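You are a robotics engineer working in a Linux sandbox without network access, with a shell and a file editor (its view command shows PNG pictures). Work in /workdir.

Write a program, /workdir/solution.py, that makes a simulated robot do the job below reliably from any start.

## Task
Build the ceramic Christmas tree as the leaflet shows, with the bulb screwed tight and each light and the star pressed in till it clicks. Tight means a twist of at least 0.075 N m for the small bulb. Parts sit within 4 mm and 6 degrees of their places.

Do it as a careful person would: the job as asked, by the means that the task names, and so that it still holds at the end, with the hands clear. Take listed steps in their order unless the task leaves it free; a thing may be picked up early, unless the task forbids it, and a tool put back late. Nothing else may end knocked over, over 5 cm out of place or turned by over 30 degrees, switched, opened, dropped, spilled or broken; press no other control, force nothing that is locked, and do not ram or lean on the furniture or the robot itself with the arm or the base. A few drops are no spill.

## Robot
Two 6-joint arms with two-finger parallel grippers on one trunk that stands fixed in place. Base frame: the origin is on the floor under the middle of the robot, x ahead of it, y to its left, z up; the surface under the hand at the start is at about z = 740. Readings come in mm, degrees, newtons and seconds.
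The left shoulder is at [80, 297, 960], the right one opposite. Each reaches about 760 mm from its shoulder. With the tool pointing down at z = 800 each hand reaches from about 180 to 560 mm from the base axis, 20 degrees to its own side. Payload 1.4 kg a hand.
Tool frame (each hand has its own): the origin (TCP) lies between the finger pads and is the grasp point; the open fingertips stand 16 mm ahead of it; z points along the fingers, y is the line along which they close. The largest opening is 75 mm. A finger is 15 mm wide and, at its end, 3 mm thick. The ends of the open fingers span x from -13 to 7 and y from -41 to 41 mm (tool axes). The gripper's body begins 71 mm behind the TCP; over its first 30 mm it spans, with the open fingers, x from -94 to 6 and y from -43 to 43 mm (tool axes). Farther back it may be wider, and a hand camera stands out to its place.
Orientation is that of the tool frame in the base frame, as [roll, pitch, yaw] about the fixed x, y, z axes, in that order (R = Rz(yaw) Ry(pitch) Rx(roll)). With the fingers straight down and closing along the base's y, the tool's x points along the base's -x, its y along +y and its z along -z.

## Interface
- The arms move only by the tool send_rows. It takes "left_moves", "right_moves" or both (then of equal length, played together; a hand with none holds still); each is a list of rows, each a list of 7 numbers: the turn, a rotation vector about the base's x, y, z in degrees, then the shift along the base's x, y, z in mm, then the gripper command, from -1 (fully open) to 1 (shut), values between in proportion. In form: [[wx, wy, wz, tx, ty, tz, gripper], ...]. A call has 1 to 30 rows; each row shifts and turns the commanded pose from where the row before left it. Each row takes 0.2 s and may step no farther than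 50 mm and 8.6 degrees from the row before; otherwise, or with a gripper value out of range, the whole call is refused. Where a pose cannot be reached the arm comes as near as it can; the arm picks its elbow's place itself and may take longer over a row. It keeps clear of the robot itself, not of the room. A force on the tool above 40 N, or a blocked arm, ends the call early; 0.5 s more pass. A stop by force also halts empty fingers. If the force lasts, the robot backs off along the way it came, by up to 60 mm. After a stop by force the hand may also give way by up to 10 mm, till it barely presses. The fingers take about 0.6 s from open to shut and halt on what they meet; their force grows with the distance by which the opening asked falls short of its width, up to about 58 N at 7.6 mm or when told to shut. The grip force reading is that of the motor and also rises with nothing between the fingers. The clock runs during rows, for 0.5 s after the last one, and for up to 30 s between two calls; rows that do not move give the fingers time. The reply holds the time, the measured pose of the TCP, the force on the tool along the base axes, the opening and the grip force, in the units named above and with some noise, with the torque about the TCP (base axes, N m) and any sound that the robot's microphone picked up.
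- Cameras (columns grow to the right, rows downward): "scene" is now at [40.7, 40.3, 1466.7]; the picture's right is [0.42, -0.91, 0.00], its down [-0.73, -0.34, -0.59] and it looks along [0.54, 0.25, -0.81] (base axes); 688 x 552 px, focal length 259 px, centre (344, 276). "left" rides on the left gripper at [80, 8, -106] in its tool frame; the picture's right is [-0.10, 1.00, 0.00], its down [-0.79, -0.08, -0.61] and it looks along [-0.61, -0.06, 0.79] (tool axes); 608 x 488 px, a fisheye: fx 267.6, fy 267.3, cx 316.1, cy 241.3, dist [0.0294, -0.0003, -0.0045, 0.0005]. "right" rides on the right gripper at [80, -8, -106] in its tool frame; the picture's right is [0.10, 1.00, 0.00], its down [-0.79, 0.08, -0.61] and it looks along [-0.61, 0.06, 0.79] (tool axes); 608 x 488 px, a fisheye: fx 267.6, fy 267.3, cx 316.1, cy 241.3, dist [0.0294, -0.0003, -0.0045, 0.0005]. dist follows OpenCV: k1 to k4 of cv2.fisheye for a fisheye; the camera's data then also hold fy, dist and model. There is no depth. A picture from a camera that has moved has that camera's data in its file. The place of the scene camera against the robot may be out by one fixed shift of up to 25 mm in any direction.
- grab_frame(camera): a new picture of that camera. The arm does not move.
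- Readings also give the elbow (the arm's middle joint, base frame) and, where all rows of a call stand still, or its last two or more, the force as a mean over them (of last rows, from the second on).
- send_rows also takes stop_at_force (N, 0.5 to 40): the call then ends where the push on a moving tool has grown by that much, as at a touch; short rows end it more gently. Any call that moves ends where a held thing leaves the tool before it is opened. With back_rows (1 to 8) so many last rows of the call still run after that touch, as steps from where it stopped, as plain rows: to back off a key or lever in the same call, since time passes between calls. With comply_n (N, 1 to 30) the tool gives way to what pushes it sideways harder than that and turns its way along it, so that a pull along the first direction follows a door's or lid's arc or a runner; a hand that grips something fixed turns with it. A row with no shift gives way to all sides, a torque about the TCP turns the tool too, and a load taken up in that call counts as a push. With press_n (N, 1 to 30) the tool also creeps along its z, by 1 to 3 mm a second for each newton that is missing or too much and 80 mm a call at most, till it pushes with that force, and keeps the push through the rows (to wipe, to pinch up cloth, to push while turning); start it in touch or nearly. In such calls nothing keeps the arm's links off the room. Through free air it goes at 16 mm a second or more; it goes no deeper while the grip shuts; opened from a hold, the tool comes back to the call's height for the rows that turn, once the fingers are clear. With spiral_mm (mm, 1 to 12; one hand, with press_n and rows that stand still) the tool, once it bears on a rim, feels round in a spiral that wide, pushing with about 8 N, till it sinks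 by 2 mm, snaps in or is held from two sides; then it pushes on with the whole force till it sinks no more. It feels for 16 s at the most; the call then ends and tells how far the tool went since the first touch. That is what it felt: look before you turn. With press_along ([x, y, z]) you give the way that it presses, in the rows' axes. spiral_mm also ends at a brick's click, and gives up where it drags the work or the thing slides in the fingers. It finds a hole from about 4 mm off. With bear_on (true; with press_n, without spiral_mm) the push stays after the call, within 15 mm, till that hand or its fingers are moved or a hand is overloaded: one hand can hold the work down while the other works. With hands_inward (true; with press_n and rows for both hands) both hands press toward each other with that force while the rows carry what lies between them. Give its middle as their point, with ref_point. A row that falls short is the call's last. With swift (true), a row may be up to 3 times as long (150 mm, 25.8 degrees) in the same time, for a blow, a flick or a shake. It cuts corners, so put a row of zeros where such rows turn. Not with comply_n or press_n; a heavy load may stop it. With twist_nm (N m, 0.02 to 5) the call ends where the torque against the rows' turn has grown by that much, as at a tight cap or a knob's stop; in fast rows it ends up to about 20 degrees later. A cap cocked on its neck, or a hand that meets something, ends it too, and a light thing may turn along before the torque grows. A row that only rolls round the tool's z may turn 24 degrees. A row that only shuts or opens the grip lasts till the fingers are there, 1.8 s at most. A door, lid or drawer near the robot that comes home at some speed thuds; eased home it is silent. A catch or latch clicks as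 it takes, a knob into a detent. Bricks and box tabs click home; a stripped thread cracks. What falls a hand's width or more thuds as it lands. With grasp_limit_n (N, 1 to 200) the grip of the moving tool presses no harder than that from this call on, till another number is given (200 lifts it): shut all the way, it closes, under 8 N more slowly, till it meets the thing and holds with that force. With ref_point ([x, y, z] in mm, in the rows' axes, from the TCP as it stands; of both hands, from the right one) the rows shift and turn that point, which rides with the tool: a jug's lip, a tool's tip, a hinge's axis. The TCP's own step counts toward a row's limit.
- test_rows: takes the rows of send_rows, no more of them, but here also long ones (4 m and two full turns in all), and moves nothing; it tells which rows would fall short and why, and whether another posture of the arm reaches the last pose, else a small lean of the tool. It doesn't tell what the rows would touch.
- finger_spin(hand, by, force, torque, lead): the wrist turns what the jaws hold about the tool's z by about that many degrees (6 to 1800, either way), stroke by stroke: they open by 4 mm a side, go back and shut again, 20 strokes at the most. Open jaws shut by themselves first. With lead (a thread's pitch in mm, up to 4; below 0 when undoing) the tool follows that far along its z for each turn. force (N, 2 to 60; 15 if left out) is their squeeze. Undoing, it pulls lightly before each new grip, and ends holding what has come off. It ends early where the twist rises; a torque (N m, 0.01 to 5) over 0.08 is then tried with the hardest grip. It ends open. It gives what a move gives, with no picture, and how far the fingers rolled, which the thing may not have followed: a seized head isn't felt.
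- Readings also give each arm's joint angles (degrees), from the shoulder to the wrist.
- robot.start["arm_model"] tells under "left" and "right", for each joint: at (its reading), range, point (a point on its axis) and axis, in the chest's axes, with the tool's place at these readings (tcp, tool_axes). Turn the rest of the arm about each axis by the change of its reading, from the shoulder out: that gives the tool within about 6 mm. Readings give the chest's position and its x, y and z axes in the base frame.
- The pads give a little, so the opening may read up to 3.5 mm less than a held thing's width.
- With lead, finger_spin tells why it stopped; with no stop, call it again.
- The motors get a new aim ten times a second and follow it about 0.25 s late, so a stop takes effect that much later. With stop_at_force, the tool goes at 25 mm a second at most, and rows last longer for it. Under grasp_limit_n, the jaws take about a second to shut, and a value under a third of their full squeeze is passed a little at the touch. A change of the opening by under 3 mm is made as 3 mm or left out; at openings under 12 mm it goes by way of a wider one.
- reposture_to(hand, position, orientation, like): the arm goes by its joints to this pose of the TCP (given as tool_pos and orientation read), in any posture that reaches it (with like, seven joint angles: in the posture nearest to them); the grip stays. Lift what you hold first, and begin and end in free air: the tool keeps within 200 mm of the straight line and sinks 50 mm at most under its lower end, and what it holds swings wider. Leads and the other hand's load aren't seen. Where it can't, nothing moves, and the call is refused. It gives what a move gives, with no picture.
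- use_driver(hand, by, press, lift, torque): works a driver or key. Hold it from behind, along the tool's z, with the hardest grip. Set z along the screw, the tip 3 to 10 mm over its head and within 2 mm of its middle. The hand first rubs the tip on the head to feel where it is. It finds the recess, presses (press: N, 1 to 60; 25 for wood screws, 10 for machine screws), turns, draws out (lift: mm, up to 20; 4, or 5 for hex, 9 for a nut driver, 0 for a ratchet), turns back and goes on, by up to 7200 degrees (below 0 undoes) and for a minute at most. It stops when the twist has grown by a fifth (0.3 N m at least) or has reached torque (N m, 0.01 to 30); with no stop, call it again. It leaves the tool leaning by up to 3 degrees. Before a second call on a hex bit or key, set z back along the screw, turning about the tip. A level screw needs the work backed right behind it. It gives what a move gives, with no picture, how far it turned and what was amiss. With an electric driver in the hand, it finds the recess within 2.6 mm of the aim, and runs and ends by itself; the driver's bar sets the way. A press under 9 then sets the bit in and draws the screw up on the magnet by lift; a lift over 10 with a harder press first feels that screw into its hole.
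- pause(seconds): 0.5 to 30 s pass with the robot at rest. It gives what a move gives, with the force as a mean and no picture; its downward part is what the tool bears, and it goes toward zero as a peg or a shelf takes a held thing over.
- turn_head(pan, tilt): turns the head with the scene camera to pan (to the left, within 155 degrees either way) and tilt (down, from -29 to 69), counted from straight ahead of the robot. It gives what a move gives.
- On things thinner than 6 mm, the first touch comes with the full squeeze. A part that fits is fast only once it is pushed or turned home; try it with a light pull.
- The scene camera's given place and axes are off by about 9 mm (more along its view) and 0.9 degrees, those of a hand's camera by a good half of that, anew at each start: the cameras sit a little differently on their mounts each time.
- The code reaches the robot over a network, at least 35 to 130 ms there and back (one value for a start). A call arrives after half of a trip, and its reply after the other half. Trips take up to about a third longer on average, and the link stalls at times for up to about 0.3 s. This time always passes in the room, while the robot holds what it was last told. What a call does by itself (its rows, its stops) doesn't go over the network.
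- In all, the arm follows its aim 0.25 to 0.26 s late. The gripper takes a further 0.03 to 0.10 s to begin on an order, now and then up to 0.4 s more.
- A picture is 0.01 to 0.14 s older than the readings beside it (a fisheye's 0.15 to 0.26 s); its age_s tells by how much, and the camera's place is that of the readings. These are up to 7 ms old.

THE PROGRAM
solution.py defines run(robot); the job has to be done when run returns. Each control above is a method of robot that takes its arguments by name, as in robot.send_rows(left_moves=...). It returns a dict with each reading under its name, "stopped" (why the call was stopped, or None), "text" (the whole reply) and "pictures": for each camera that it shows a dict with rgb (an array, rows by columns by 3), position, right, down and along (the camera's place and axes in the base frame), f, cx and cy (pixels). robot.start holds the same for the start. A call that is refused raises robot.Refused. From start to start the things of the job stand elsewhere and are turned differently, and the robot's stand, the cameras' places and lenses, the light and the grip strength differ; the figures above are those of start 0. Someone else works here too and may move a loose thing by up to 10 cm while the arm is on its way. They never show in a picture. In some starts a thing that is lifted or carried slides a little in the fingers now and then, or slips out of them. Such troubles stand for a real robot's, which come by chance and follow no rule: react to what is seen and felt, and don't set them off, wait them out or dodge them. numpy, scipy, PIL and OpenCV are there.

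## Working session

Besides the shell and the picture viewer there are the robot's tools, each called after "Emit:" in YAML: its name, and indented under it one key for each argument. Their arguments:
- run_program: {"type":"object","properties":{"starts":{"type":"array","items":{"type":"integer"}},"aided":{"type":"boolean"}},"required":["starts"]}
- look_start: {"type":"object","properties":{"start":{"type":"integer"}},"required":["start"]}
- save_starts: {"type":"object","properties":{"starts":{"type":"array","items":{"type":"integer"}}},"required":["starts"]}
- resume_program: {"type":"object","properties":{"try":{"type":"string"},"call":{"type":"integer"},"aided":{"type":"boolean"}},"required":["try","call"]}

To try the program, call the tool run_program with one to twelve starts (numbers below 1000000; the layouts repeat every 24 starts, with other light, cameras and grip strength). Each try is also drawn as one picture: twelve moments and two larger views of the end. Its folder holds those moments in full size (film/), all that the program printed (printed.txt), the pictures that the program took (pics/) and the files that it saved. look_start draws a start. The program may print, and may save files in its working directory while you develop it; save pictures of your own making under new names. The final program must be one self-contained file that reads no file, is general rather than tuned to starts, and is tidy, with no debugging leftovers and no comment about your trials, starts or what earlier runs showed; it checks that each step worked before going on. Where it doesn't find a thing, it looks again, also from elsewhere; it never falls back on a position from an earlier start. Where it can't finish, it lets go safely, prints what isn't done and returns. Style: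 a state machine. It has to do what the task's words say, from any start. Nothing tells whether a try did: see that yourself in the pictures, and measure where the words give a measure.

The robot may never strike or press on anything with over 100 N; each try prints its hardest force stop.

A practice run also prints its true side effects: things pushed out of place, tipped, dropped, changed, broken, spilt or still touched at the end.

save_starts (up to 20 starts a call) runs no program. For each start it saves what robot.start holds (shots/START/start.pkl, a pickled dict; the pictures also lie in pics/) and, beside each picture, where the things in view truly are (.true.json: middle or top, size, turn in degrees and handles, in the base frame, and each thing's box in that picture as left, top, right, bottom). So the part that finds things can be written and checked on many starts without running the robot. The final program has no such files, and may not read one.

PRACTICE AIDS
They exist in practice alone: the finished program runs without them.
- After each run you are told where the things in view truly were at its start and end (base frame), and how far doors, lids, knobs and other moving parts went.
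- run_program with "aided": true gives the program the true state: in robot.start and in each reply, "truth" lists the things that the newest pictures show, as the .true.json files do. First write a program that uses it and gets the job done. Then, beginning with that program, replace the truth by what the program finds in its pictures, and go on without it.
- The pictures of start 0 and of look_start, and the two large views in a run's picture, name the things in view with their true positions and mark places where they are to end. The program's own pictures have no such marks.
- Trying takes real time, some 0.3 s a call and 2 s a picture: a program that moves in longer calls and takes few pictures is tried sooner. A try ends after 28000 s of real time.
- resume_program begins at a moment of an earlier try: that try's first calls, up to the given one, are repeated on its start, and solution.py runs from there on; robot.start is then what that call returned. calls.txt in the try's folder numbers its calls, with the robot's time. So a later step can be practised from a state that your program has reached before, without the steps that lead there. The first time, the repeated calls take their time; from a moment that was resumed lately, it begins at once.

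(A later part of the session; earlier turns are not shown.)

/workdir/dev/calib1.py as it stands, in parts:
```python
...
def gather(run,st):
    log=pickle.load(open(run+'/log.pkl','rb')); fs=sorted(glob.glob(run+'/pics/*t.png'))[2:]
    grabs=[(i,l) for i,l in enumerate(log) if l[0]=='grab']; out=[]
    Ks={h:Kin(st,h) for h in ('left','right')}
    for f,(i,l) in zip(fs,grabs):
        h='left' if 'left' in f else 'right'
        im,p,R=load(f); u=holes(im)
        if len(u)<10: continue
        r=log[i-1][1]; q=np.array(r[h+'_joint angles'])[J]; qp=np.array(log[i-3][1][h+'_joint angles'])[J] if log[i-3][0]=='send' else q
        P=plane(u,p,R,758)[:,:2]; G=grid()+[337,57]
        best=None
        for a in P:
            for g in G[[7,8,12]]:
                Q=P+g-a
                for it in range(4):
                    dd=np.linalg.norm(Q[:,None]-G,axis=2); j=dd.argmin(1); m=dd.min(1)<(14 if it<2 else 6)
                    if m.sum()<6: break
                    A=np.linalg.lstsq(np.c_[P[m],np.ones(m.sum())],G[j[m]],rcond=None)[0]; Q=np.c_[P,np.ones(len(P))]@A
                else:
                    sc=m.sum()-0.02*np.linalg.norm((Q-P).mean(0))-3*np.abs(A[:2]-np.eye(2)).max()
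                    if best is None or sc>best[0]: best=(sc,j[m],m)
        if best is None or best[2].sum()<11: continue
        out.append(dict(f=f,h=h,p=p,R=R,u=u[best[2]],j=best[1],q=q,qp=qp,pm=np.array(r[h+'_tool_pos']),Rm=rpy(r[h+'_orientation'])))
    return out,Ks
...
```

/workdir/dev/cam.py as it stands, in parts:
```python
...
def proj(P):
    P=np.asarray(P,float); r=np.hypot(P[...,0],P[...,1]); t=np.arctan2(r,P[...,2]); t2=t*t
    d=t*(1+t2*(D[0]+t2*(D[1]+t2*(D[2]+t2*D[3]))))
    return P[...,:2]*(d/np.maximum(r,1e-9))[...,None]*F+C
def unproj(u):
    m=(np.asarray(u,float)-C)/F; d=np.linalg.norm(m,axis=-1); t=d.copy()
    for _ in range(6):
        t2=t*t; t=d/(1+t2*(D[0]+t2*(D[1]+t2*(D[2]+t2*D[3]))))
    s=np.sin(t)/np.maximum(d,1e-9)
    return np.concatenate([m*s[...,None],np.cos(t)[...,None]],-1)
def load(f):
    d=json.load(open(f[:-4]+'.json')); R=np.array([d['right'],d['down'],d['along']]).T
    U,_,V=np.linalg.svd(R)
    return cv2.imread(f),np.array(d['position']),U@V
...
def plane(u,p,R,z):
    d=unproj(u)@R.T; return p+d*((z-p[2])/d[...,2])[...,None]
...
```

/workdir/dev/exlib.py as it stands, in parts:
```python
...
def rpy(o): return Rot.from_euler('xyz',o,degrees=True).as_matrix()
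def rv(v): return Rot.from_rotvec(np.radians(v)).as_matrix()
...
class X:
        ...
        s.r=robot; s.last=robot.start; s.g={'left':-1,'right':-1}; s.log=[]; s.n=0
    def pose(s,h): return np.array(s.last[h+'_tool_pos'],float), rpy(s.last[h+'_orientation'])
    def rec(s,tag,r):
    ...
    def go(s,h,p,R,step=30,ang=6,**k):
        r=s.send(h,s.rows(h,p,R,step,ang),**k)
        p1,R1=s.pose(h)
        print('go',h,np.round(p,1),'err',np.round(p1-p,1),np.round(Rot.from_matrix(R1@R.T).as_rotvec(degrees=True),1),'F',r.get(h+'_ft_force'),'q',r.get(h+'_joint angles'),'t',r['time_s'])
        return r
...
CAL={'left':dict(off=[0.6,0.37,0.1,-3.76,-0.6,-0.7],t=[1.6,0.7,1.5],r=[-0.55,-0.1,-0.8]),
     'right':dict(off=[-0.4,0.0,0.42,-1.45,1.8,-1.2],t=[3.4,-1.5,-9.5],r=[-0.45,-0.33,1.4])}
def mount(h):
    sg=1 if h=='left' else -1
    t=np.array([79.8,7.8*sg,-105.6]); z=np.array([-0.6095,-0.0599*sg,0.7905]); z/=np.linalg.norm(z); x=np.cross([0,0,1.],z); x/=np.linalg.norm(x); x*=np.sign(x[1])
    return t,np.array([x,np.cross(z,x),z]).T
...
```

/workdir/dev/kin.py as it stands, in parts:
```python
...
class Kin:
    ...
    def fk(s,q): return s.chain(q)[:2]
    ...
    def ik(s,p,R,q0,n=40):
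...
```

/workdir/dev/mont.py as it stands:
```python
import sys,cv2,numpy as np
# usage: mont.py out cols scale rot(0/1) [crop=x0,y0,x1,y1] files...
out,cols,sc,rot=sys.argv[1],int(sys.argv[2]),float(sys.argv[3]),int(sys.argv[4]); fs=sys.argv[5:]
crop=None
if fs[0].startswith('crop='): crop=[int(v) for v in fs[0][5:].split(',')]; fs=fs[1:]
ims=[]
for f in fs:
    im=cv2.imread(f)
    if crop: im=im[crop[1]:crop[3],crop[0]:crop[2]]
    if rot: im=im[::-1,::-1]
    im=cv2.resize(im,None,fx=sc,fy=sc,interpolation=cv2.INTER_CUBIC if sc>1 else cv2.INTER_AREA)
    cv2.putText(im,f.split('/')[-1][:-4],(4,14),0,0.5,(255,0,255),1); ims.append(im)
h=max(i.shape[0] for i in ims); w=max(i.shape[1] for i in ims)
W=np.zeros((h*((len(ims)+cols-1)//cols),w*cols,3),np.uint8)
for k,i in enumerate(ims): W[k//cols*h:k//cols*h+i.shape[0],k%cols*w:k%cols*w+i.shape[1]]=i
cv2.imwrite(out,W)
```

View /tmp/a.png

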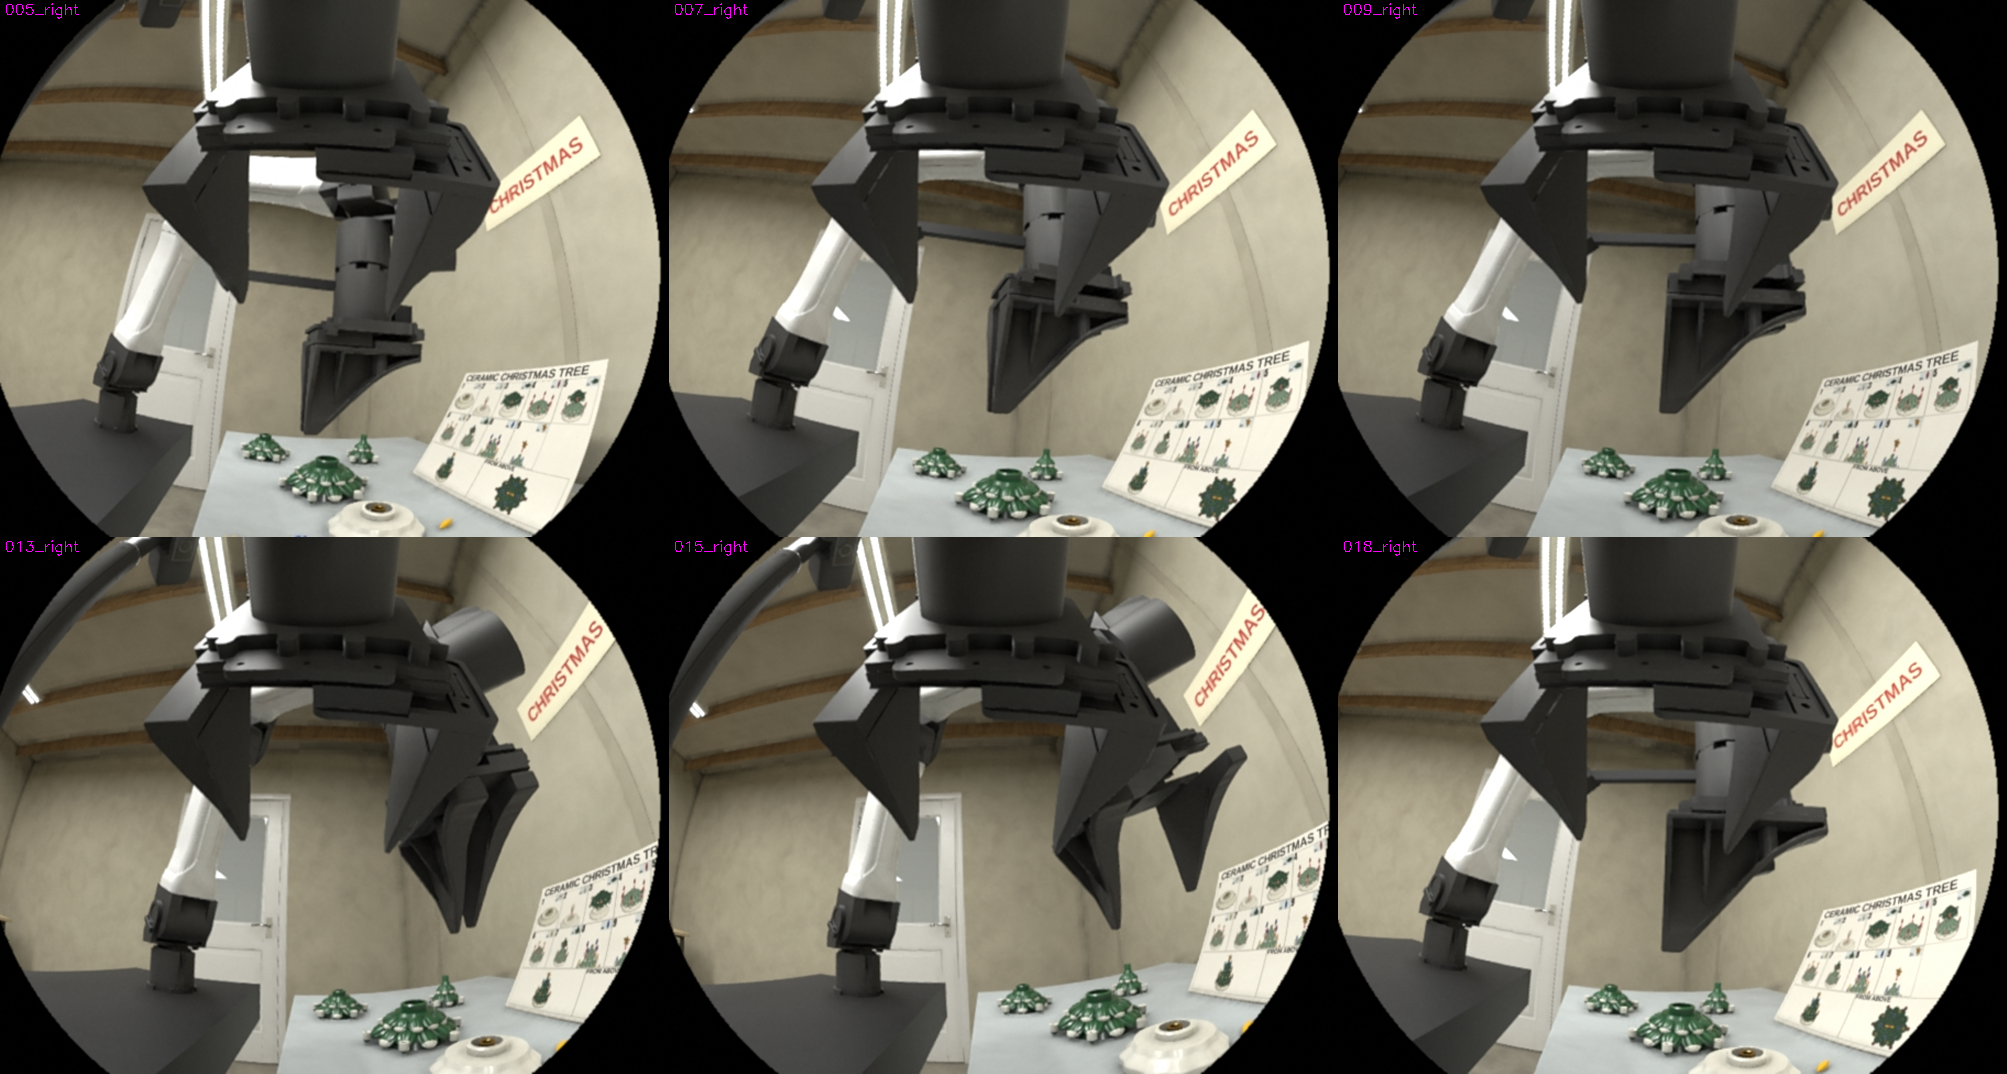

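```bash
cd /workdir; cat > dev/truecam.py <<'E'
import sys; sys.path.insert(0,'/workdir/dev')
from cam import *; from kin import *; from exlib import *
np.set_printoptions(precision=2,suppress=True,linewidth=170)
st=pickle.load(open('/workdir/shots/0/start.pkl','rb')); Ks={h:Kin(st,h) for h in ('left','right')}
def logof(f):
    import glob,os
    run=os.path.dirname(os.path.dirname(f)); log=pickle.load(open(run+'/log.pkl','rb'))
    fs=[g for g in sorted(glob.glob(run+'/pics/*.png')) if not os.path.basename(g).startswith('000')]
    gi=[i for i,l in enumerate(log) if l[0]=='grab'][fs.index(f)]
    while log[gi][0]=='grab': gi-=1
    return log[gi][1]
def truetool(r,h):
    q=Ks[h].ik(np.array(r[h+'_tool_pos']),rpy(r[h+'_orientation']),np.array(r[h+'_joint angles'])[J])[0]; return Ks[h].fk(q+CAL[h]['off'])
def tload(f):
    h='left' if 'left' in f else 'right'; im,p,R=load(f); t,Rc=mount(h); Rt=R@Rc.T; r=logof(f)
    q=Ks[h].ik(p-Rt@t,Rt,np.array(r[h+'_joint angles'])[J])[0]; p,R=Ks[h].fk(q+CAL[h]['off'])
    return im,p+R@(t+CAL[h]['t']),R@rv(CAL[h]['r'])@Rc
def ortho(im,p,R,o,ax,ay,xr,yr,s=4,gridmm=10,gamma=1):
    X,Y=np.meshgrid(np.arange(xr[0],xr[1],1/s),np.arange(yr[0],yr[1],1/s))
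    u=proj((o+X[...,None]*ax+Y[...,None]*ay-p)@R).astype(np.float32); out=cv2.remap(im,u[...,0],u[...,1],cv2.INTER_CUBIC)
    out=(255*(out/255.)**gamma).astype(np.uint8)
    if gridmm:
        for gx in range(int(np.ceil(xr[0]/gridmm)*gridmm),int(xr[1]),gridmm):
            for gy in range(int(np.ceil(yr[0]/gridmm)*gridmm),int(yr[1]),gridmm):
                cv2.circle(out,(int((gx-xr[0])*s),int((gy-yr[0])*s)),3 if gx==gy==0 else 1,(255,0,255),-1)
    return out
E
cat > /tmp/t.py <<'E'
import sys; sys.path.insert(0,'dev')
from truecam import *
o=[]
for n,g in (('009',6),('018',37.5)):
    f=f'runs/007_start0/pics/{n}_right.png'; im,p,R=tload(f); pt,Rt=truetool(logof(f),'left'); print(pt,Rt.T@(p-pt))
    o.append(ortho(im,p,R,pt-g*Rt[:,1],-Rt[:,0],Rt[:,2],(-100,110),(-150,30),4,gamma=0.6))
cv2.imwrite('/tmp/a.png',np.hstack(o))
E
python3 /tmp/t.py; p=runs/007_start0/pics;  python3 dev/mont.py /tmp/b.png 3 2.2 1 crop=166,20,466,260 $p/0{28,30,33,35,38,40}_right.png
```

```text
[330.14  97.8  950.04] [   1.85 -214.64    9.6 ]
[329.77 101.63 948.62] [  -0.13 -219.15    6.74]
```

View /tmp/a.png

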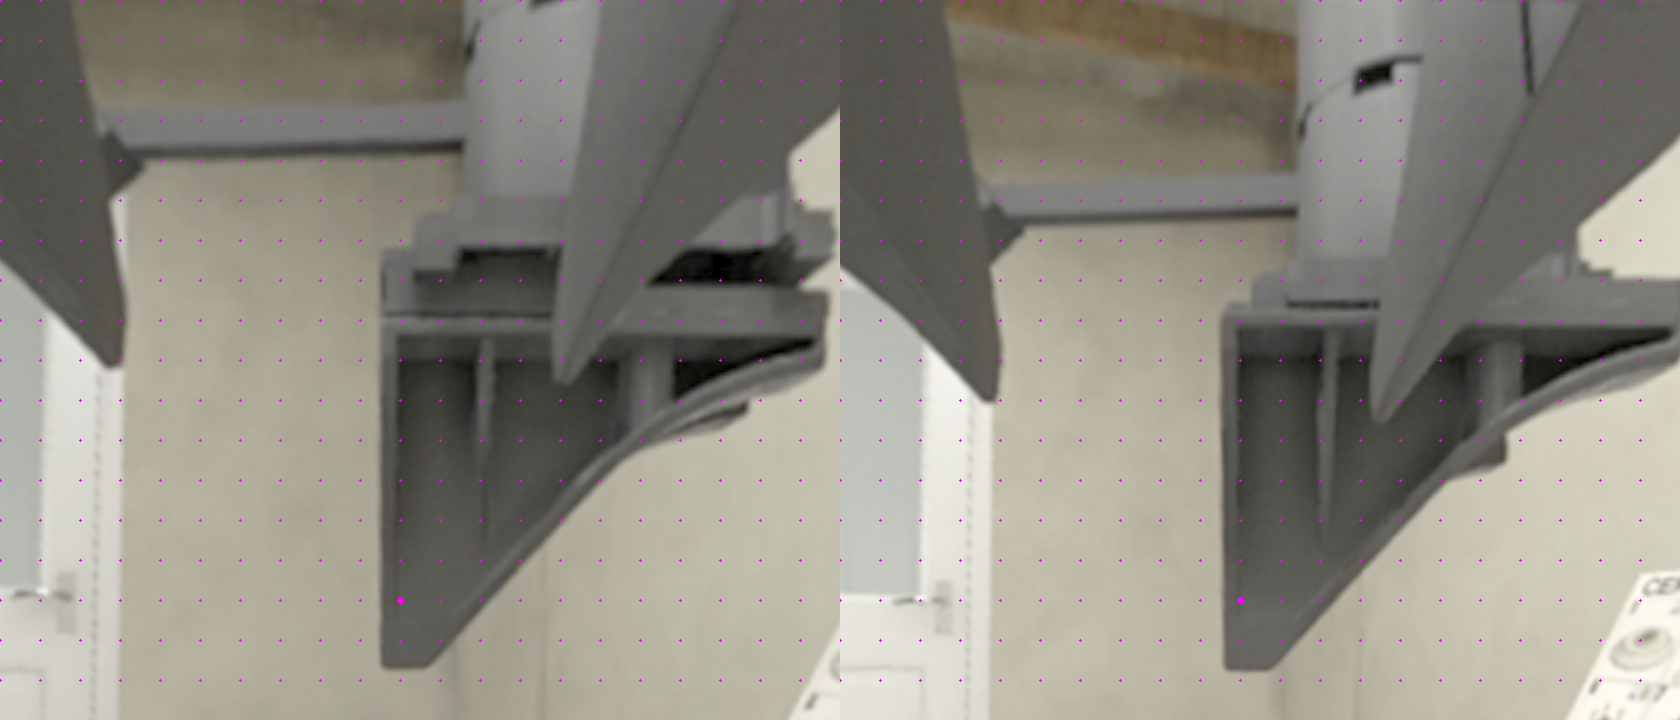

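View /tmp/b.png

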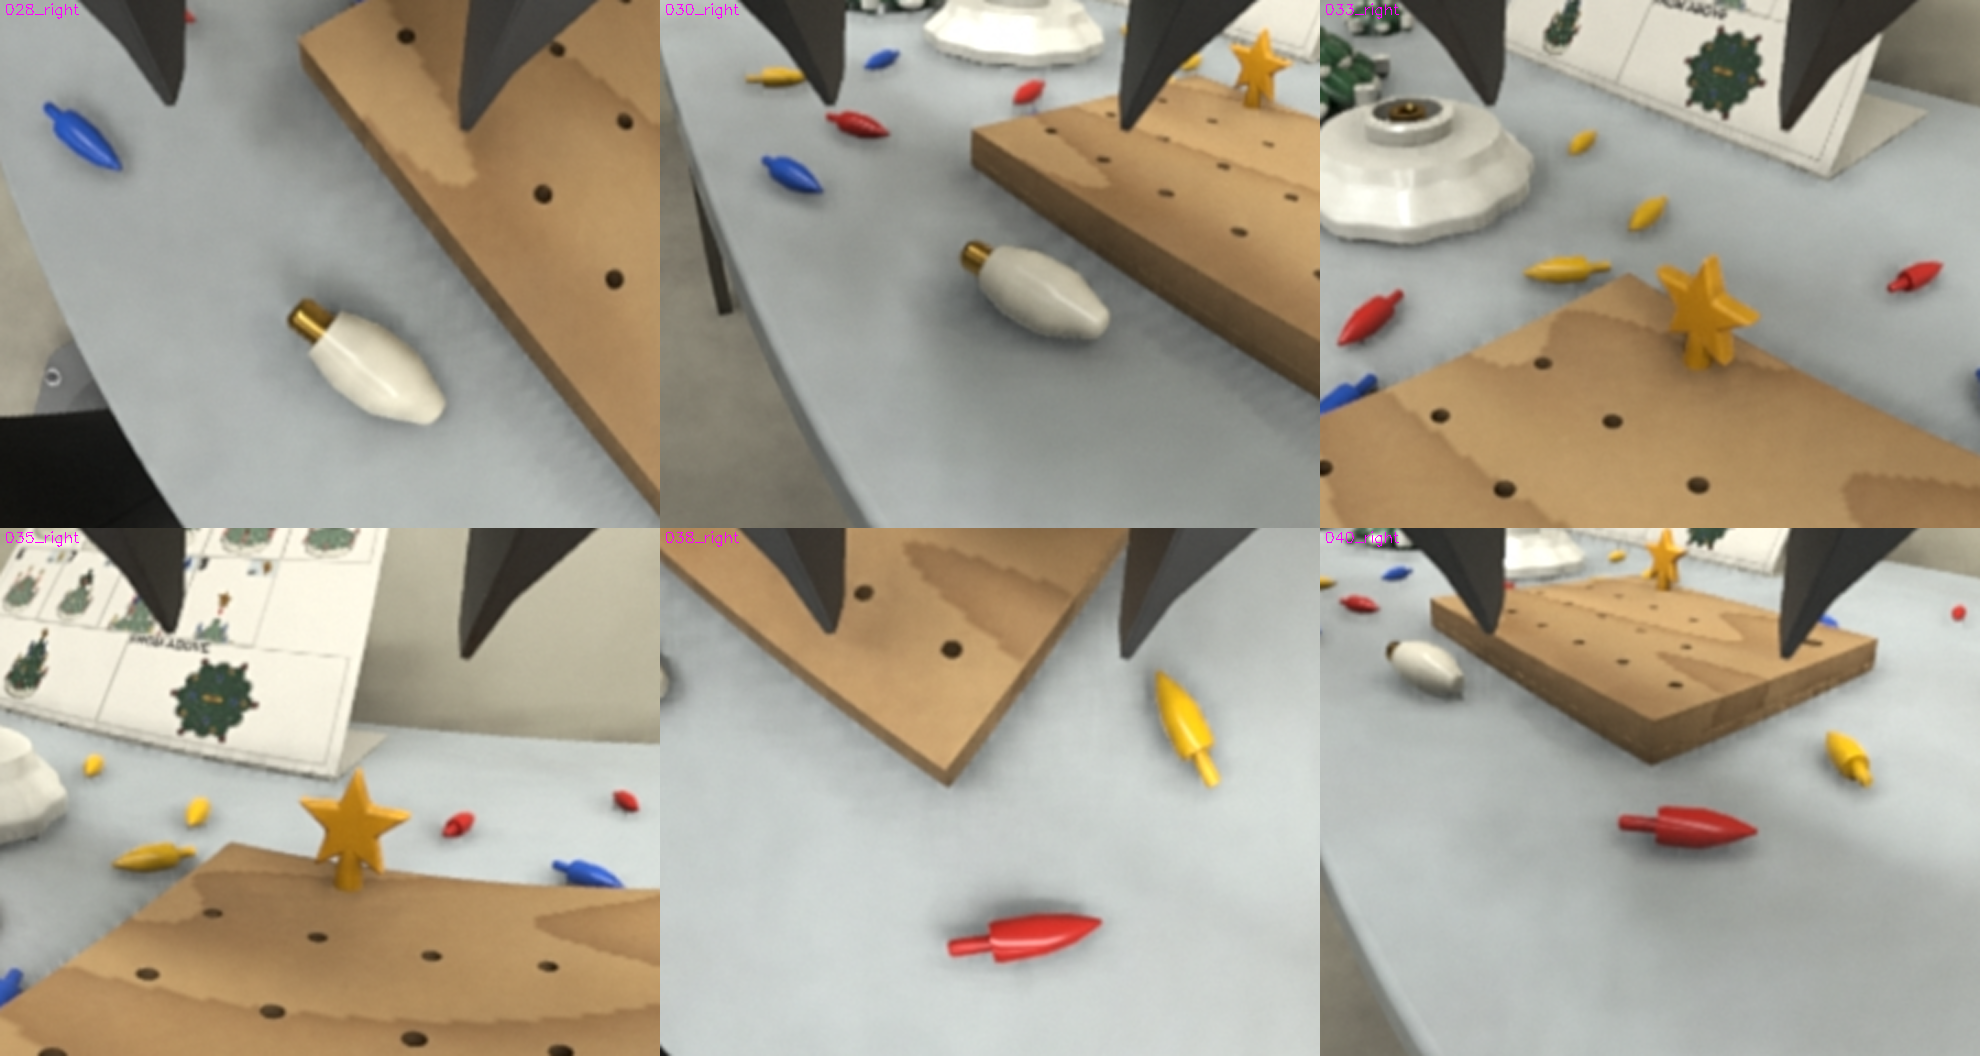

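```bash
cd /workdir; cat > /tmp/t.py <<'E'
import sys; sys.path.insert(0,'dev')
from truecam import *
o=[]
def e(a): return np.array([np.cos(np.radians(a)),np.sin(np.radians(a)),0])
for n,c,a in (('038',[292,-171,746],-46),('028',[274,-16,751],-138)):
    f=f'runs/007_start0/pics/{n}_right.png'; im,p,R=tload(f)
    o.append(ortho(im,p,R,np.array(c,float),e(a-90),e(a),(-35,35),(-20,20),12,gridmm=5))
im,p,R=tload('runs/007_start0/pics/035_right.png')
s=ortho(im,p,R,np.array([476,20,754.]),e(-90),np.array([0,0,-1.]),(-35,35),(-65,15),12,gridmm=5)
cv2.imwrite('/tmp/a.png',np.hstack([np.vstack(o),s]))
E
python3 /tmp/t.py; p=runs/007_start0/pics;  python3 dev/mont.py /tmp/b.png 4 1.7 1 crop=166,20,466,280 $p/0{44,53,61,72,47,55,64,70,49,57,66,75}_left.png
```

```text
(no output)
```

View /tmp/a.png

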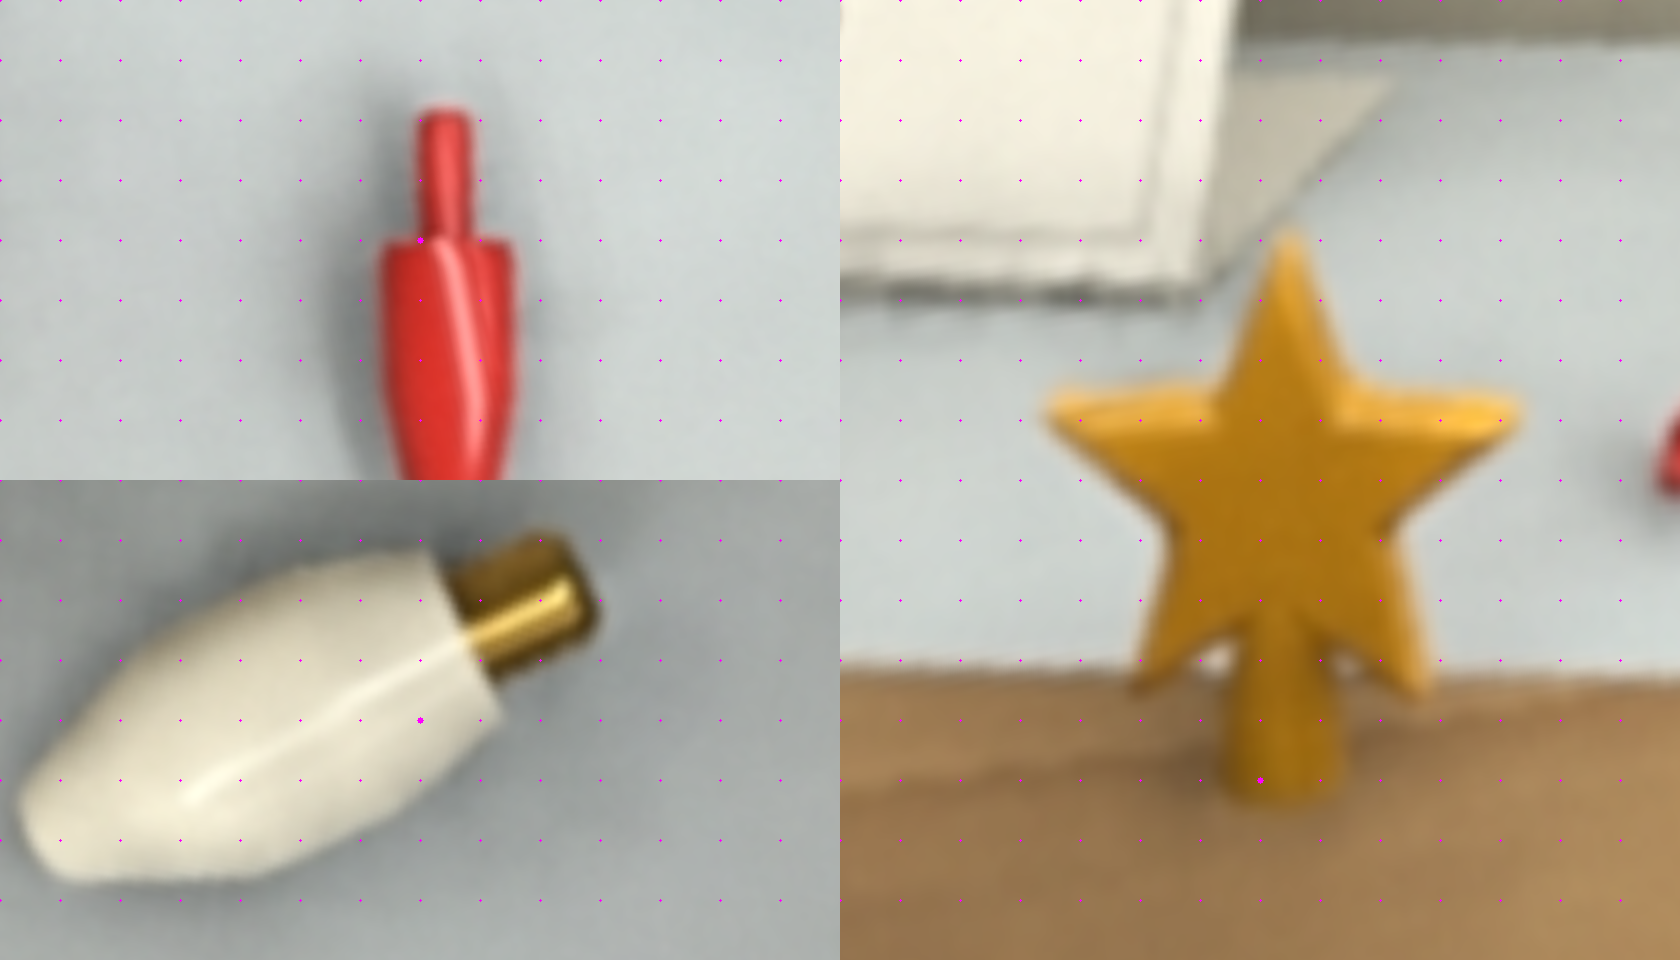

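View /tmp/b.png

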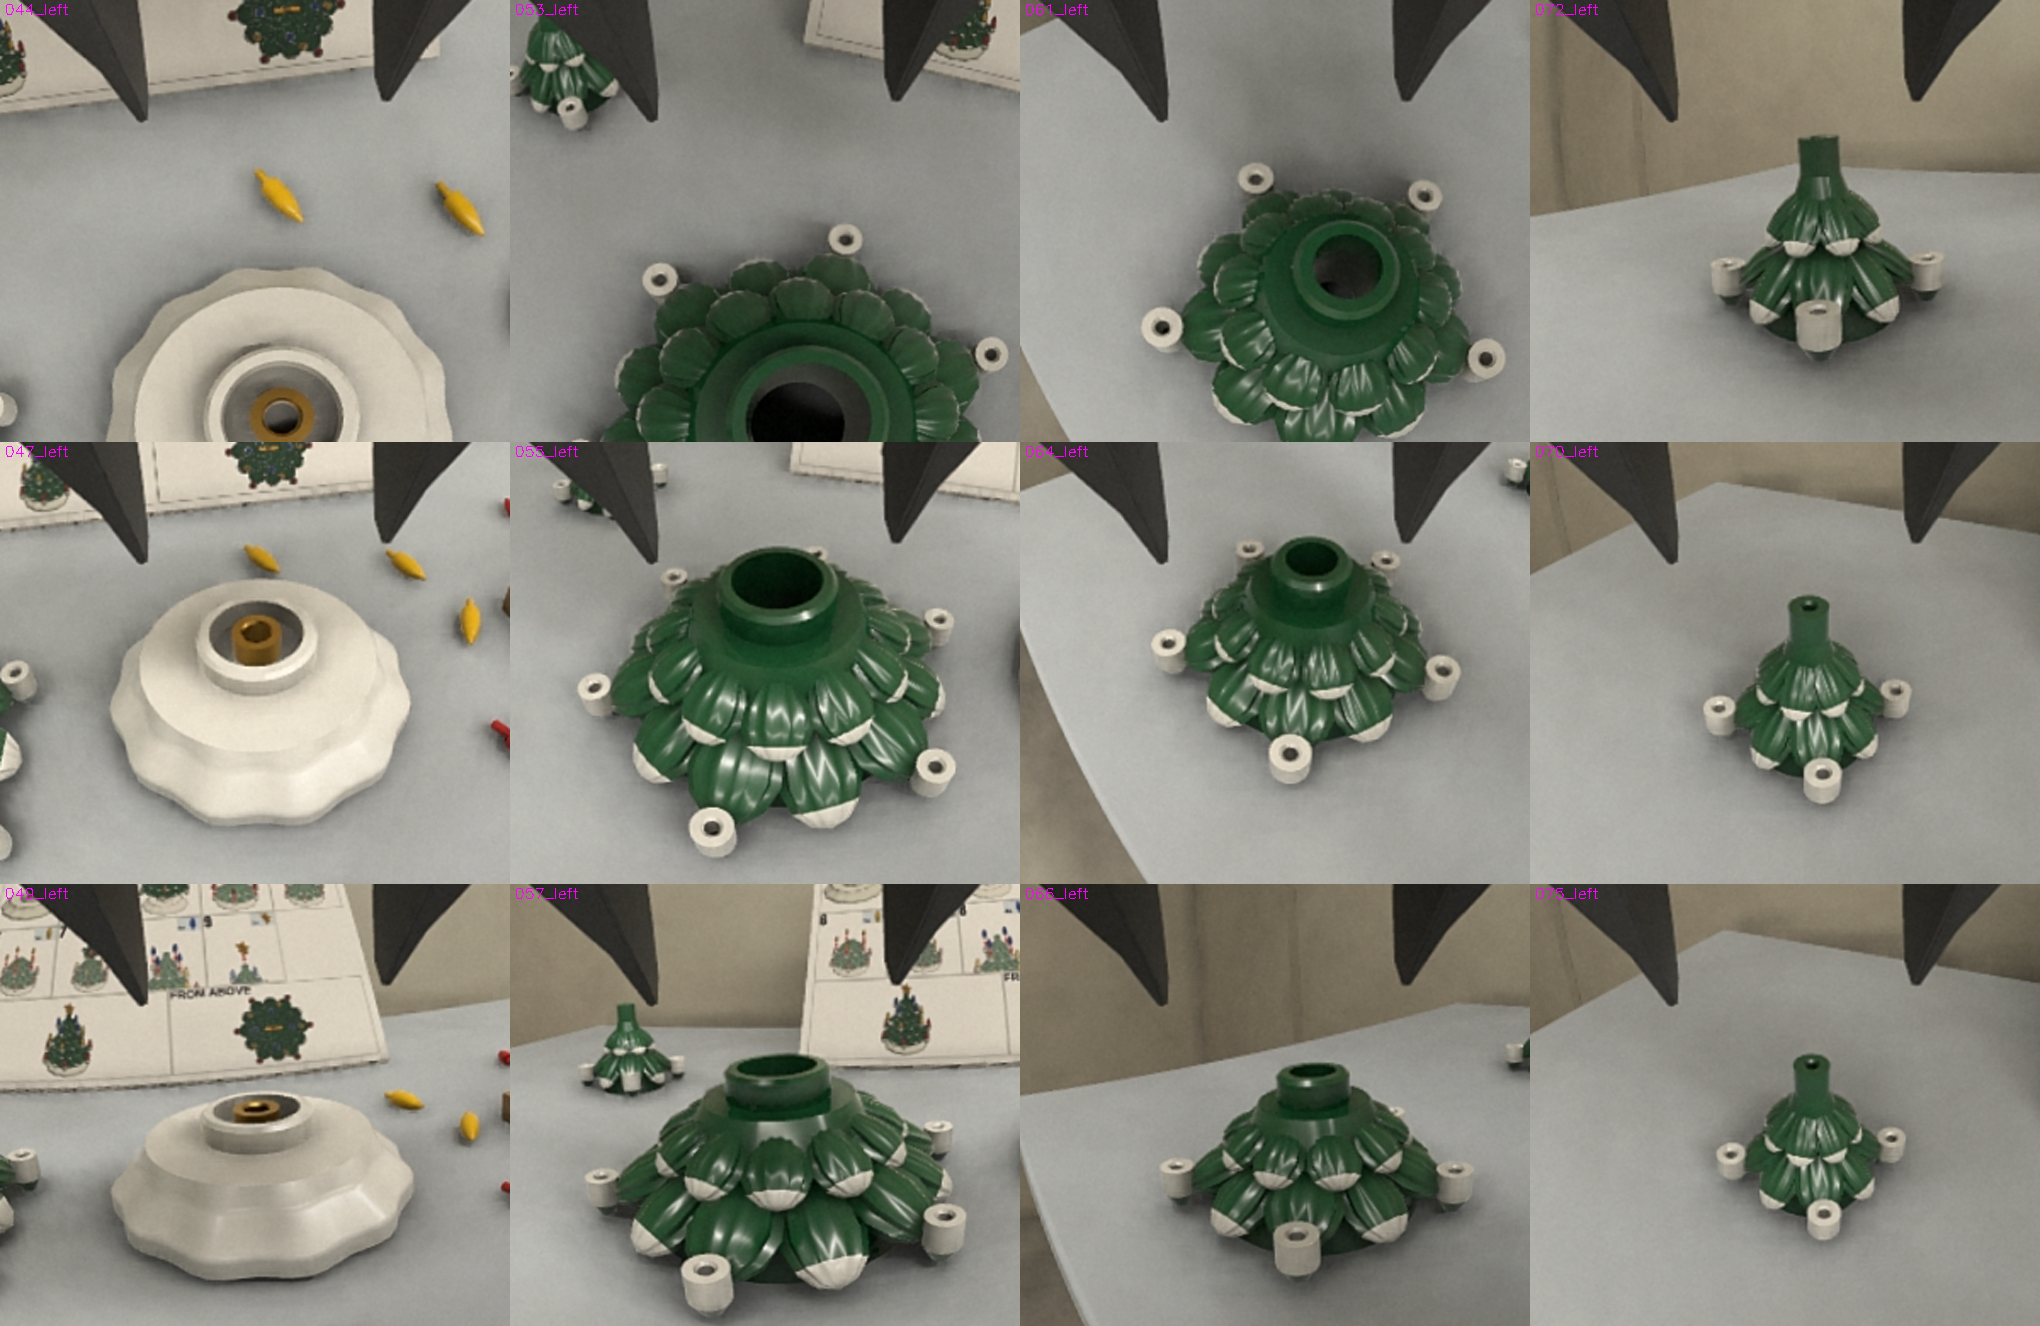

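```bash
cd /workdir; cat > /tmp/t.py <<'E'
import sys; sys.path.insert(0,'dev')
from truecam import *
def e(a): return np.array([np.cos(np.radians(a)),np.sin(np.radians(a)),0])
from scipy import ndimage as ndi
def prof(n,c,fn,L):
    im,p,R=tload(f'runs/007_start0/pics/{n}_right.png'); c=np.array(c,float); a=0
    for it in range(3):
        o=ortho(im,p,R,c,e(a),e(a+90),(-40,40),(-40,40),10,gridmm=0).astype(float); m=fn(o); lab,k=ndi.label(m); m=ndi.binary_fill_holes(lab==lab[400,400])
        y,x=np.nonzero(m); C=np.cov(x,y); w,v=np.linalg.eigh(C); c=c+e(a)*(x.mean()/10-40)+e(a+90)*(y.mean()/10-40); a+=np.degrees(np.arctan2(v[1,1],v[0,1]))
    w=m.sum(0)/10; xs=np.nonzero(w)[0]; sc=L/((xs[-1]-xs[0])/10); print('len',L/sc,'centroid from end',(400-xs[0])/10*sc,c,a%360)
    print([(i,round(w[int(xs[0]+i*10/sc)]*sc/2,1)) for i in np.arange(0.5,L,1.5).tolist()].__repr__().replace('np.float64',''))
prof('038',[297,-178,746],lambda o:(o[...,2]-o[...,1])>70,40)
prof('038',[372,-186,746],lambda o:(o[...,2]-o[...,0])>80,40)
prof('028',[280,-23,751],lambda o:(o[...,2]-o[...,0])>12,51)
E
python3 /tmp/t.py
```

```text
len 39.0 centroid from end 20.51282051282051 [ 296.56 -179.29  746.  ] 132.705230177102
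[(0.5, (1.4)), (2.0, (2.2)), (3.5, (2.3)), (5.0, (2.3)), (6.5, (2.3)), (8.0, (2.2)), (9.5, (2.1)), (11.0, (3.0)), (12.5, (5.4)), (14.0, (5.6)), (15.5, (5.6)), (17.0, (5.6)), (18.5, (5.6)), (20.0, (5.6)), (21.5, (5.6)), (23.0, (5.5)), (24.5, (5.5)), (26.0, (5.2)), (27.5, (4.9)), (29.0, (4.6)), (30.5, (4.3)), (32.0, (4.0)), (33.5, (3.5)), (35.0, (2.9)), (36.5, (2.4)), (38.0, (1.6)), (39.5, (0.9))]
len 38.3 centroid from end 19.530026109660575 [ 370.81 -187.59  746.  ] 51.12262952625727
[(0.5, (1.0)), (2.0, (1.9)), (3.5, (2.7)), (5.0, (3.4)), (6.5, (4.1)), (8.0, (4.6)), (9.5, (5.2)), (11.0, (5.6)), (12.5, (6.0)), (14.0, (6.3)), (15.5, (6.6)), (17.0, (6.6)), (18.5, (6.6)), (20.0, (6.6)), (21.5, (6.6)), (23.0, (6.6)), (24.5, (6.6)), (26.0, (6.6)), (27.5, (6.1)), (29.0, (4.6)), (30.5, (2.9)), (32.0, (2.7)), (33.5, (2.7)), (35.0, (2.8)), (36.5, (2.8)), (38.0, (2.7)), (39.5, (2.0))]
len 52.1 centroid from end 26.038387715930902 [281.39 -22.65 751.  ] 106.50729046233528
[(0.5, (3.8)), (2.0, (5.2)), (3.5, (5.7)), (5.0, (5.7)), (6.5, (5.7)), (8.0, (5.6)), (9.5, (5.6)), (11.0, (6.2)), (12.5, (7.9)), (14.0, (8.5)), (15.5, (8.9)), (17.0, (9.3)), (18.5, (9.7)), (20.0, (10.1)), (21.5, (10.5)), (23.0, (10.8)), (24.5, (10.9)), (26.0, (10.9)), (27.5, (10.9)), (29.0, (10.8)), (30.5, (10.8)), (32.0, (10.8)), (33.5, (10.7)), (35.0, (10.5)), (36.5, (10.1)), (38.0, (9.5)), (39.5, (8.9)), (41.0, (8.2)), (42.5, (7.5)), (44.0, (6.9)), (45.5, (6.2)), (47.0, (5.6)), (48.5, (4.8)), (50.0, (3.6))]
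```

```bash
cd /workdir; cat > dev/vis.py <<'E'
import numpy as np, cv2
from cam import proj, unproj
def lathe(*parts,n=20):
    a=np.arange(n)*2*np.pi/n; k=1/np.cos(np.pi/n)**0.5
    return [np.array([(r*k*np.cos(t),r*k*np.sin(t),s) for s,r in p for t in a]) for p in parts]
LIGHT=lathe([(-20,2.0),(-19.3,2.45),(-8,2.45)],[(-8.5,5.6),(-6,5.85),(3,5.85),(6,5.45),(9,4.85),(12,4.15),(15,3.05),(18,1.7),(20,0.5)])
def frame(a):
    x=np.cross([0.3,0.1,1.],a); x=x/np.linalg.norm(x) if np.linalg.norm(x)>1e-3 else np.array([1.,0,0]); return np.array([x,np.cross(a,x),a]).T
def sdf(px,pieces):
    out=None
    for u in pieces:
        H=u[cv2.convexHull(u.astype(np.float32),returnPoints=False)[:,0]]
        e=np.roll(H,-1,0)-H; n=np.c_[e[:,1],-e[:,0]]/(np.hypot(*e.T)[:,None]+1e-9)
        d=(px@n.T-(n*H).sum(1)).max(1); out=d if out is None else np.minimum(out,d)
    return out
def balance(rgb):
    f=rgb.astype(np.float32); s=f[20:200:3,120:500:3].reshape(-1,3); m=s.mean(1)
    g=s[(m>90)&(m<245)&(np.ptp(s,axis=1)<0.22*m)]
    w=np.median(g,0) if len(g)>200 else np.ones(3)
    return f*(w.mean()/w).astype(np.float32)
def colour(f,name):
    r,g,b=f[...,0],f[...,1],f[...,2]
    if name=='red': c=r-g; B=(r>1.9*g)&(r>1.8*b)&(c>25)&(g<1.5*b+12)
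    if name=='blue': c=b-r; B=(b>1.7*r)&(b>1.3*g)&(c>25)
    if name=='yellow': c=0.5*(r+g)-b; B=(g>2.15*b)&(r>g*1.05)&(r<1.75*g)&(c>40)
    return c,B
def soft(c,B):
    B=B.astype(np.uint8); k=np.ones((3,3),np.uint8)
    I=cv2.erode(B,k); O=1-cv2.dilate(B,k,iterations=2); G=lambda a:cv2.GaussianBlur(a.astype(np.float32),(0,0),2.0)
    wi=I+0.05*B; fg=G(c*wi)/(G(wi)+1e-6); bg=G(c*O)/(G(O)+1e-6)
    return np.where(I>0,1,np.where(O>0,0,np.clip((c-bg)/np.maximum(fg-bg,5),0,1)))
def lm(res,x,step,n=12,tol=0.02):
    x=np.array(x,float); step=np.array(step,float); r=res(x); lam=1e-3
    for _ in range(n):
        Jm=np.array([(res(x+s*e)-r) for s,e in zip(step,np.eye(len(x)))]).T; H=Jm.T@Jm; g=Jm.T@r
        for _ in range(5):
            d=-np.linalg.solve(H+lam*np.diag(np.diag(H))+1e-9*np.eye(len(x)),g); r2=res(x+d*step)
            if r2@r2<r@r: lam/=5; break
            lam*=10
        else: break
        x,r=x+d*step,r2
        if np.abs(d).max()<tol*10: break
    return x,r
def blobs(f,name,lo=25):
    c,B=colour(f,name); B=cv2.morphologyEx(B.astype(np.uint8),cv2.MORPH_CLOSE,np.ones((3,3),np.uint8))
    for k in cv2.findContours(B,cv2.RETR_EXTERNAL,cv2.CHAIN_APPROX_NONE)[0]:
        x,y,w,h=cv2.boundingRect(k)
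        if cv2.contourArea(k)<lo or x<7 or y<7 or x+w>600 or y+h>480: continue
        M=np.zeros((h+12,w+12),np.uint8); cv2.drawContours(M,[k-[x-6,y-6]],-1,1,-1)
        m=soft(c[y-6:y+h+6,x-6:x+w+6],M); yy,xx=np.nonzero(cv2.dilate(M,np.ones((9,9),np.uint8)))
        yield np.c_[xx+x-6,yy+y-6].astype(float),m[yy,xx]
def fit_lying(px,m,p,R,z=746):
    d=unproj(px[m>0.5])@R.T; P=(p+d*((z-p[2])/d[:,2])[:,None])[:,:2]; c=P.mean(0); v=np.linalg.eigh(np.cov(P.T))[1][:,1]; a=np.arctan2(v[1],v[0])
    def res(x):
        A=frame(np.array([np.cos(x[2]),np.sin(x[2]),0])); o=np.r_[x[:2],z]-p
        return 1/(1+np.exp(np.clip((sdf(px,[proj((Q@A.T+o)@R) for Q in LIGHT])-x[3])/0.55,-30,30)))-m
    o=[lm(res,[*c,a+k,0],[.05,.05,.003,.03]) for k in (0,np.pi)]; o.sort(key=lambda t:t[1]@t[1])
    return o[0][0],[(r@r)/np.sqrt(m.sum()) for x,r in o]
E
cat > dev/calib3.py <<'E'
import sys; sys.path.insert(0,'dev')
from truecam import *; from vis import *
T={'red':[(292,-171,-46),(588,-11,-21),(282,133,-61),(391,132,-155),(507,-215,58),(658,-122,-170)],'yellow':[(264,220,-22),(577,218,-156),(478,112,149),(368,-179,52),(543,124,-164)],'blue':[(340,228,-150)]}
for s in (0,24):
    O=pickle.load(open(f'/tmp/O{s}.pkl','rb')); S=[]
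    for o in O:
        im,p,R=tload(o['f']); f=balance(im[...,::-1]); o['lu']=[]; o['lX']=[]
        for n,t in T.items():
            t=np.array(t,float)
            for px,m in blobs(f,n):
                c=plane(px[m>0.5].mean(0),p,R,746); d=np.linalg.norm(t[:,:2]-c[:2],axis=1); k=d.argmin()
                if d[k]>25: continue
                x,e=fit_lying(px,m,p,R); da=(np.degrees(x[2])-t[k,2]+180)%360-180
                S.append((o['h']=='left',*t[k,:2],*(x[:2]-t[k,:2]),da,x[3],*e,m.sum()))
                if e[0]<0.35: o['lu'].append(proj((np.r_[x[:2],746]-p)@R)); o['lX'].append(np.r_[t[k,:2],746])
    pickle.dump(O,open(f'/tmp/OL{s}.pkl','wb')); S=np.array(S)
    for key in sorted(set(map(tuple,S[:,:3]))):
        A=S[(S[:,:3]==key).all(1)]; print(np.array(key),len(A),np.median(A[:,3:],0),np.percentile(A[:,7],[10,90]))
E
time python3 dev/calib3.py
```

```text
[  0. 264. 220.] 20 [ 12.27  -8.08  -2.19  -0.45   0.32   0.65 130.92] [0.2  0.52]
[  0. 282. 133.] 26 [ 10.88  -8.51  -1.15  -0.43   0.12   0.31 161.79] [0.07 0.16]
[   0.  292. -171.] 5 [  5.32  -5.19  -1.2   -0.49   0.25   0.71 295.62] [0.17 0.27]
[  0. 340. 228.] 27 [ 11.39 -10.85  -0.58  -0.45   0.17   0.41 118.71] [0.14 0.38]
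[   0.  368. -179.] 10 [  3.46  -4.85  -0.28  -0.56   0.33   1.02 294.47] [0.26 0.47]
[  0. 391. 132.] 29 [  9.34 -11.66  -0.8   -0.53   0.19   0.47 157.74] [0.16 0.29]
[  0. 478. 112.] 24 [  6.59 -14.04  -0.24  -0.66   0.51   0.69 138.77] [0.29 0.61]
[   0.  507. -215.] 16 [ -0.3   -5.77  -0.73  -0.39   0.24   0.7  172.96] [0.19 0.71]
[  0. 543. 124.] 25 [  4.12 -16.42  -0.85  -0.73   0.2    0.26  84.6 ] [0.11 0.41]
[  0. 577. 218.] 10 [  5.65 -17.63   1.35  -0.7    0.21   0.25  70.1 ] [0.13 0.31]
[  0. 588. -11.] 27 [ -0.04 -13.7   -0.75  -0.56   0.22   0.27 108.55] [0.15 0.27]
[   0.  658. -122.] 17 [ -6.57 -10.67  -0.75  -0.68   0.11   0.15  70.62] [0.08 0.16]
[  1. 264. 220.] 3 [ 12.76  -8.02  -1.72  -0.25   0.14   0.58 255.69] [0.11 0.19]
[  1. 282. 133.] 7 [ 10.89  -6.26  -1.15  -0.33   0.13   1.   356.62] [0.1  1.26]
[   1.  292. -171.] 23 [  5.92  -3.64  -2.21  -0.32   0.16   0.45 175.98] [0.14 0.21]
[  1. 340. 228.] 8 [ 10.75 -11.62  -0.97  -0.4    0.14   0.32 179.98] [0.13 0.17]
[   1.  368. -179.] 28 [  4.88  -3.39   0.13  -0.37   0.2    0.54 178.61] [0.13 0.37]
[  1. 391. 132.] 12 [  7.84 -10.47  -0.8   -0.55   0.13   0.63 270.97] [0.12 0.15]
[  1. 478. 112.] 19 [  4.29 -11.29  -1.48  -0.57   0.18   0.75 271.7 ] [0.14 0.27]
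[   1.  507. -215.] 28 [  0.1   -4.07   0.36  -0.28   0.13   0.36 126.24] [0.1  0.22]
[  1. 543. 124.] 21 [  0.28 -13.02  -1.29  -0.75   0.14   0.26 142.28] [0.09 0.21]
[  1. 577. 218.] 11 [ -0.91 -16.43  -0.09  -0.8    0.12   0.2  104.7 ] [0.1  0.16]
[  1. 588. -11.] 29 [ -2.53  -7.86 177.23  -0.61   0.14   0.18 109.08] [0.09 0.23]
[   1.  658. -122.] 25 [-7.31 -5.37 -0.52 -0.53  0.16  0.22 76.2 ] [0.08 0.19]
[  0. 264. 220.] 20 [  4.6   -6.64  -2.56  -0.42   0.36   0.6  132.41] [0.16 0.61]
[  0. 282. 133.] 26 [  4.1   -9.88  -1.06  -0.33   0.13   0.32 166.41] [0.09 0.16]
[   0.  292. -171.] 5 [ -0.56  -5.46  -0.79  -0.49   0.27   0.7  306.76] [0.19 0.27]
[  0. 340. 228.] 26 [  4.69  -9.72  -0.37  -0.38   0.17   0.4  117.26] [0.14 0.28]
[   0.  368. -179.] 10 [ -2.35  -5.6   -0.13  -0.55   0.3    1.06 298.48] [0.21 0.42]
[  0. 391. 132.] 29 [  3.25 -12.16  -0.5   -0.46   0.19   0.47 171.84] [0.15 0.3 ]
[  0. 478. 112.] 24 [  0.88 -13.83  -0.68  -0.61   0.48   0.75 144.46] [0.24 0.69]
[   0.  507. -215.] 15 [ -7.16  -5.73  -0.69  -0.46   0.24   0.63 168.96] [0.21 0.44]
[  0. 543. 124.] 21 [ -1.11 -16.01  -0.85  -0.75   0.17   0.23  84.07] [0.12 0.33]
[  0. 577. 218.] 9 [  3.14 -11.81   0.78  -0.6    0.17   0.18  67.54] [0.11 0.29]
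[  0. 588. -11.] 26 [ -5.03 -15.12  -1.16  -0.58   0.24   0.26 106.08] [0.15 0.31]
[   0.  658. -122.] 14 [-12.68 -13.29  -0.67  -0.67   0.13   0.18  67.93] [0.1  0.17]
[  1. 264. 220.] 3 [ 10.55  -5.83  -1.57  -0.28   0.19   0.59 253.24] [0.12 0.21]
[  1. 282. 133.] 6 [  9.63  -4.17  -0.86  -0.31   0.14   0.95 327.82] [0.11 0.81]
[   1.  292. -171.] 23 [  8.09  -0.12  -1.83  -0.39   0.19   0.45 162.54] [0.16 0.27]
[  1. 340. 228.] 8 [  9.63  -8.25  -0.72  -0.34   0.15   0.33 180.46] [0.13 0.16]
[   1.  368. -179.] 28 [  6.37   0.8    0.18  -0.52   0.25   0.57 161.05] [0.17 0.4 ]
[  1. 391. 132.] 13 [  7.43  -7.71  -0.62  -0.52   0.15   0.82 283.89] [0.13 0.17]
[  1. 478. 112.] 20 [  4.6   -7.36  -1.14  -0.61   0.21   0.76 263.16] [0.15 0.31]
[   1.  507. -215.] 28 [  1.16   0.43   0.31  -0.35   0.15   0.36 122.61] [0.11 0.23]
[  1. 543. 124.] 22 [  1.82  -9.78  -1.11  -0.78   0.15   0.28 146.91] [0.1  0.18]
[  1. 577. 218.] 12 [ -0.92 -13.4    0.03  -0.8    0.14   0.22 100.89] [0.09 0.34]
[  1. 588. -11.] 28 [ -1.61  -5.03 178.03  -0.61   0.15   0.17 108.88] [0.09 0.22]
[   1.  658. -122.] 24 [-5.31 -1.68 -0.98 -0.57  0.17  0.26 75.54] [0.08 0.23]
real	0m24.815s
user	0m24.616s
sys	0m0.308s
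```

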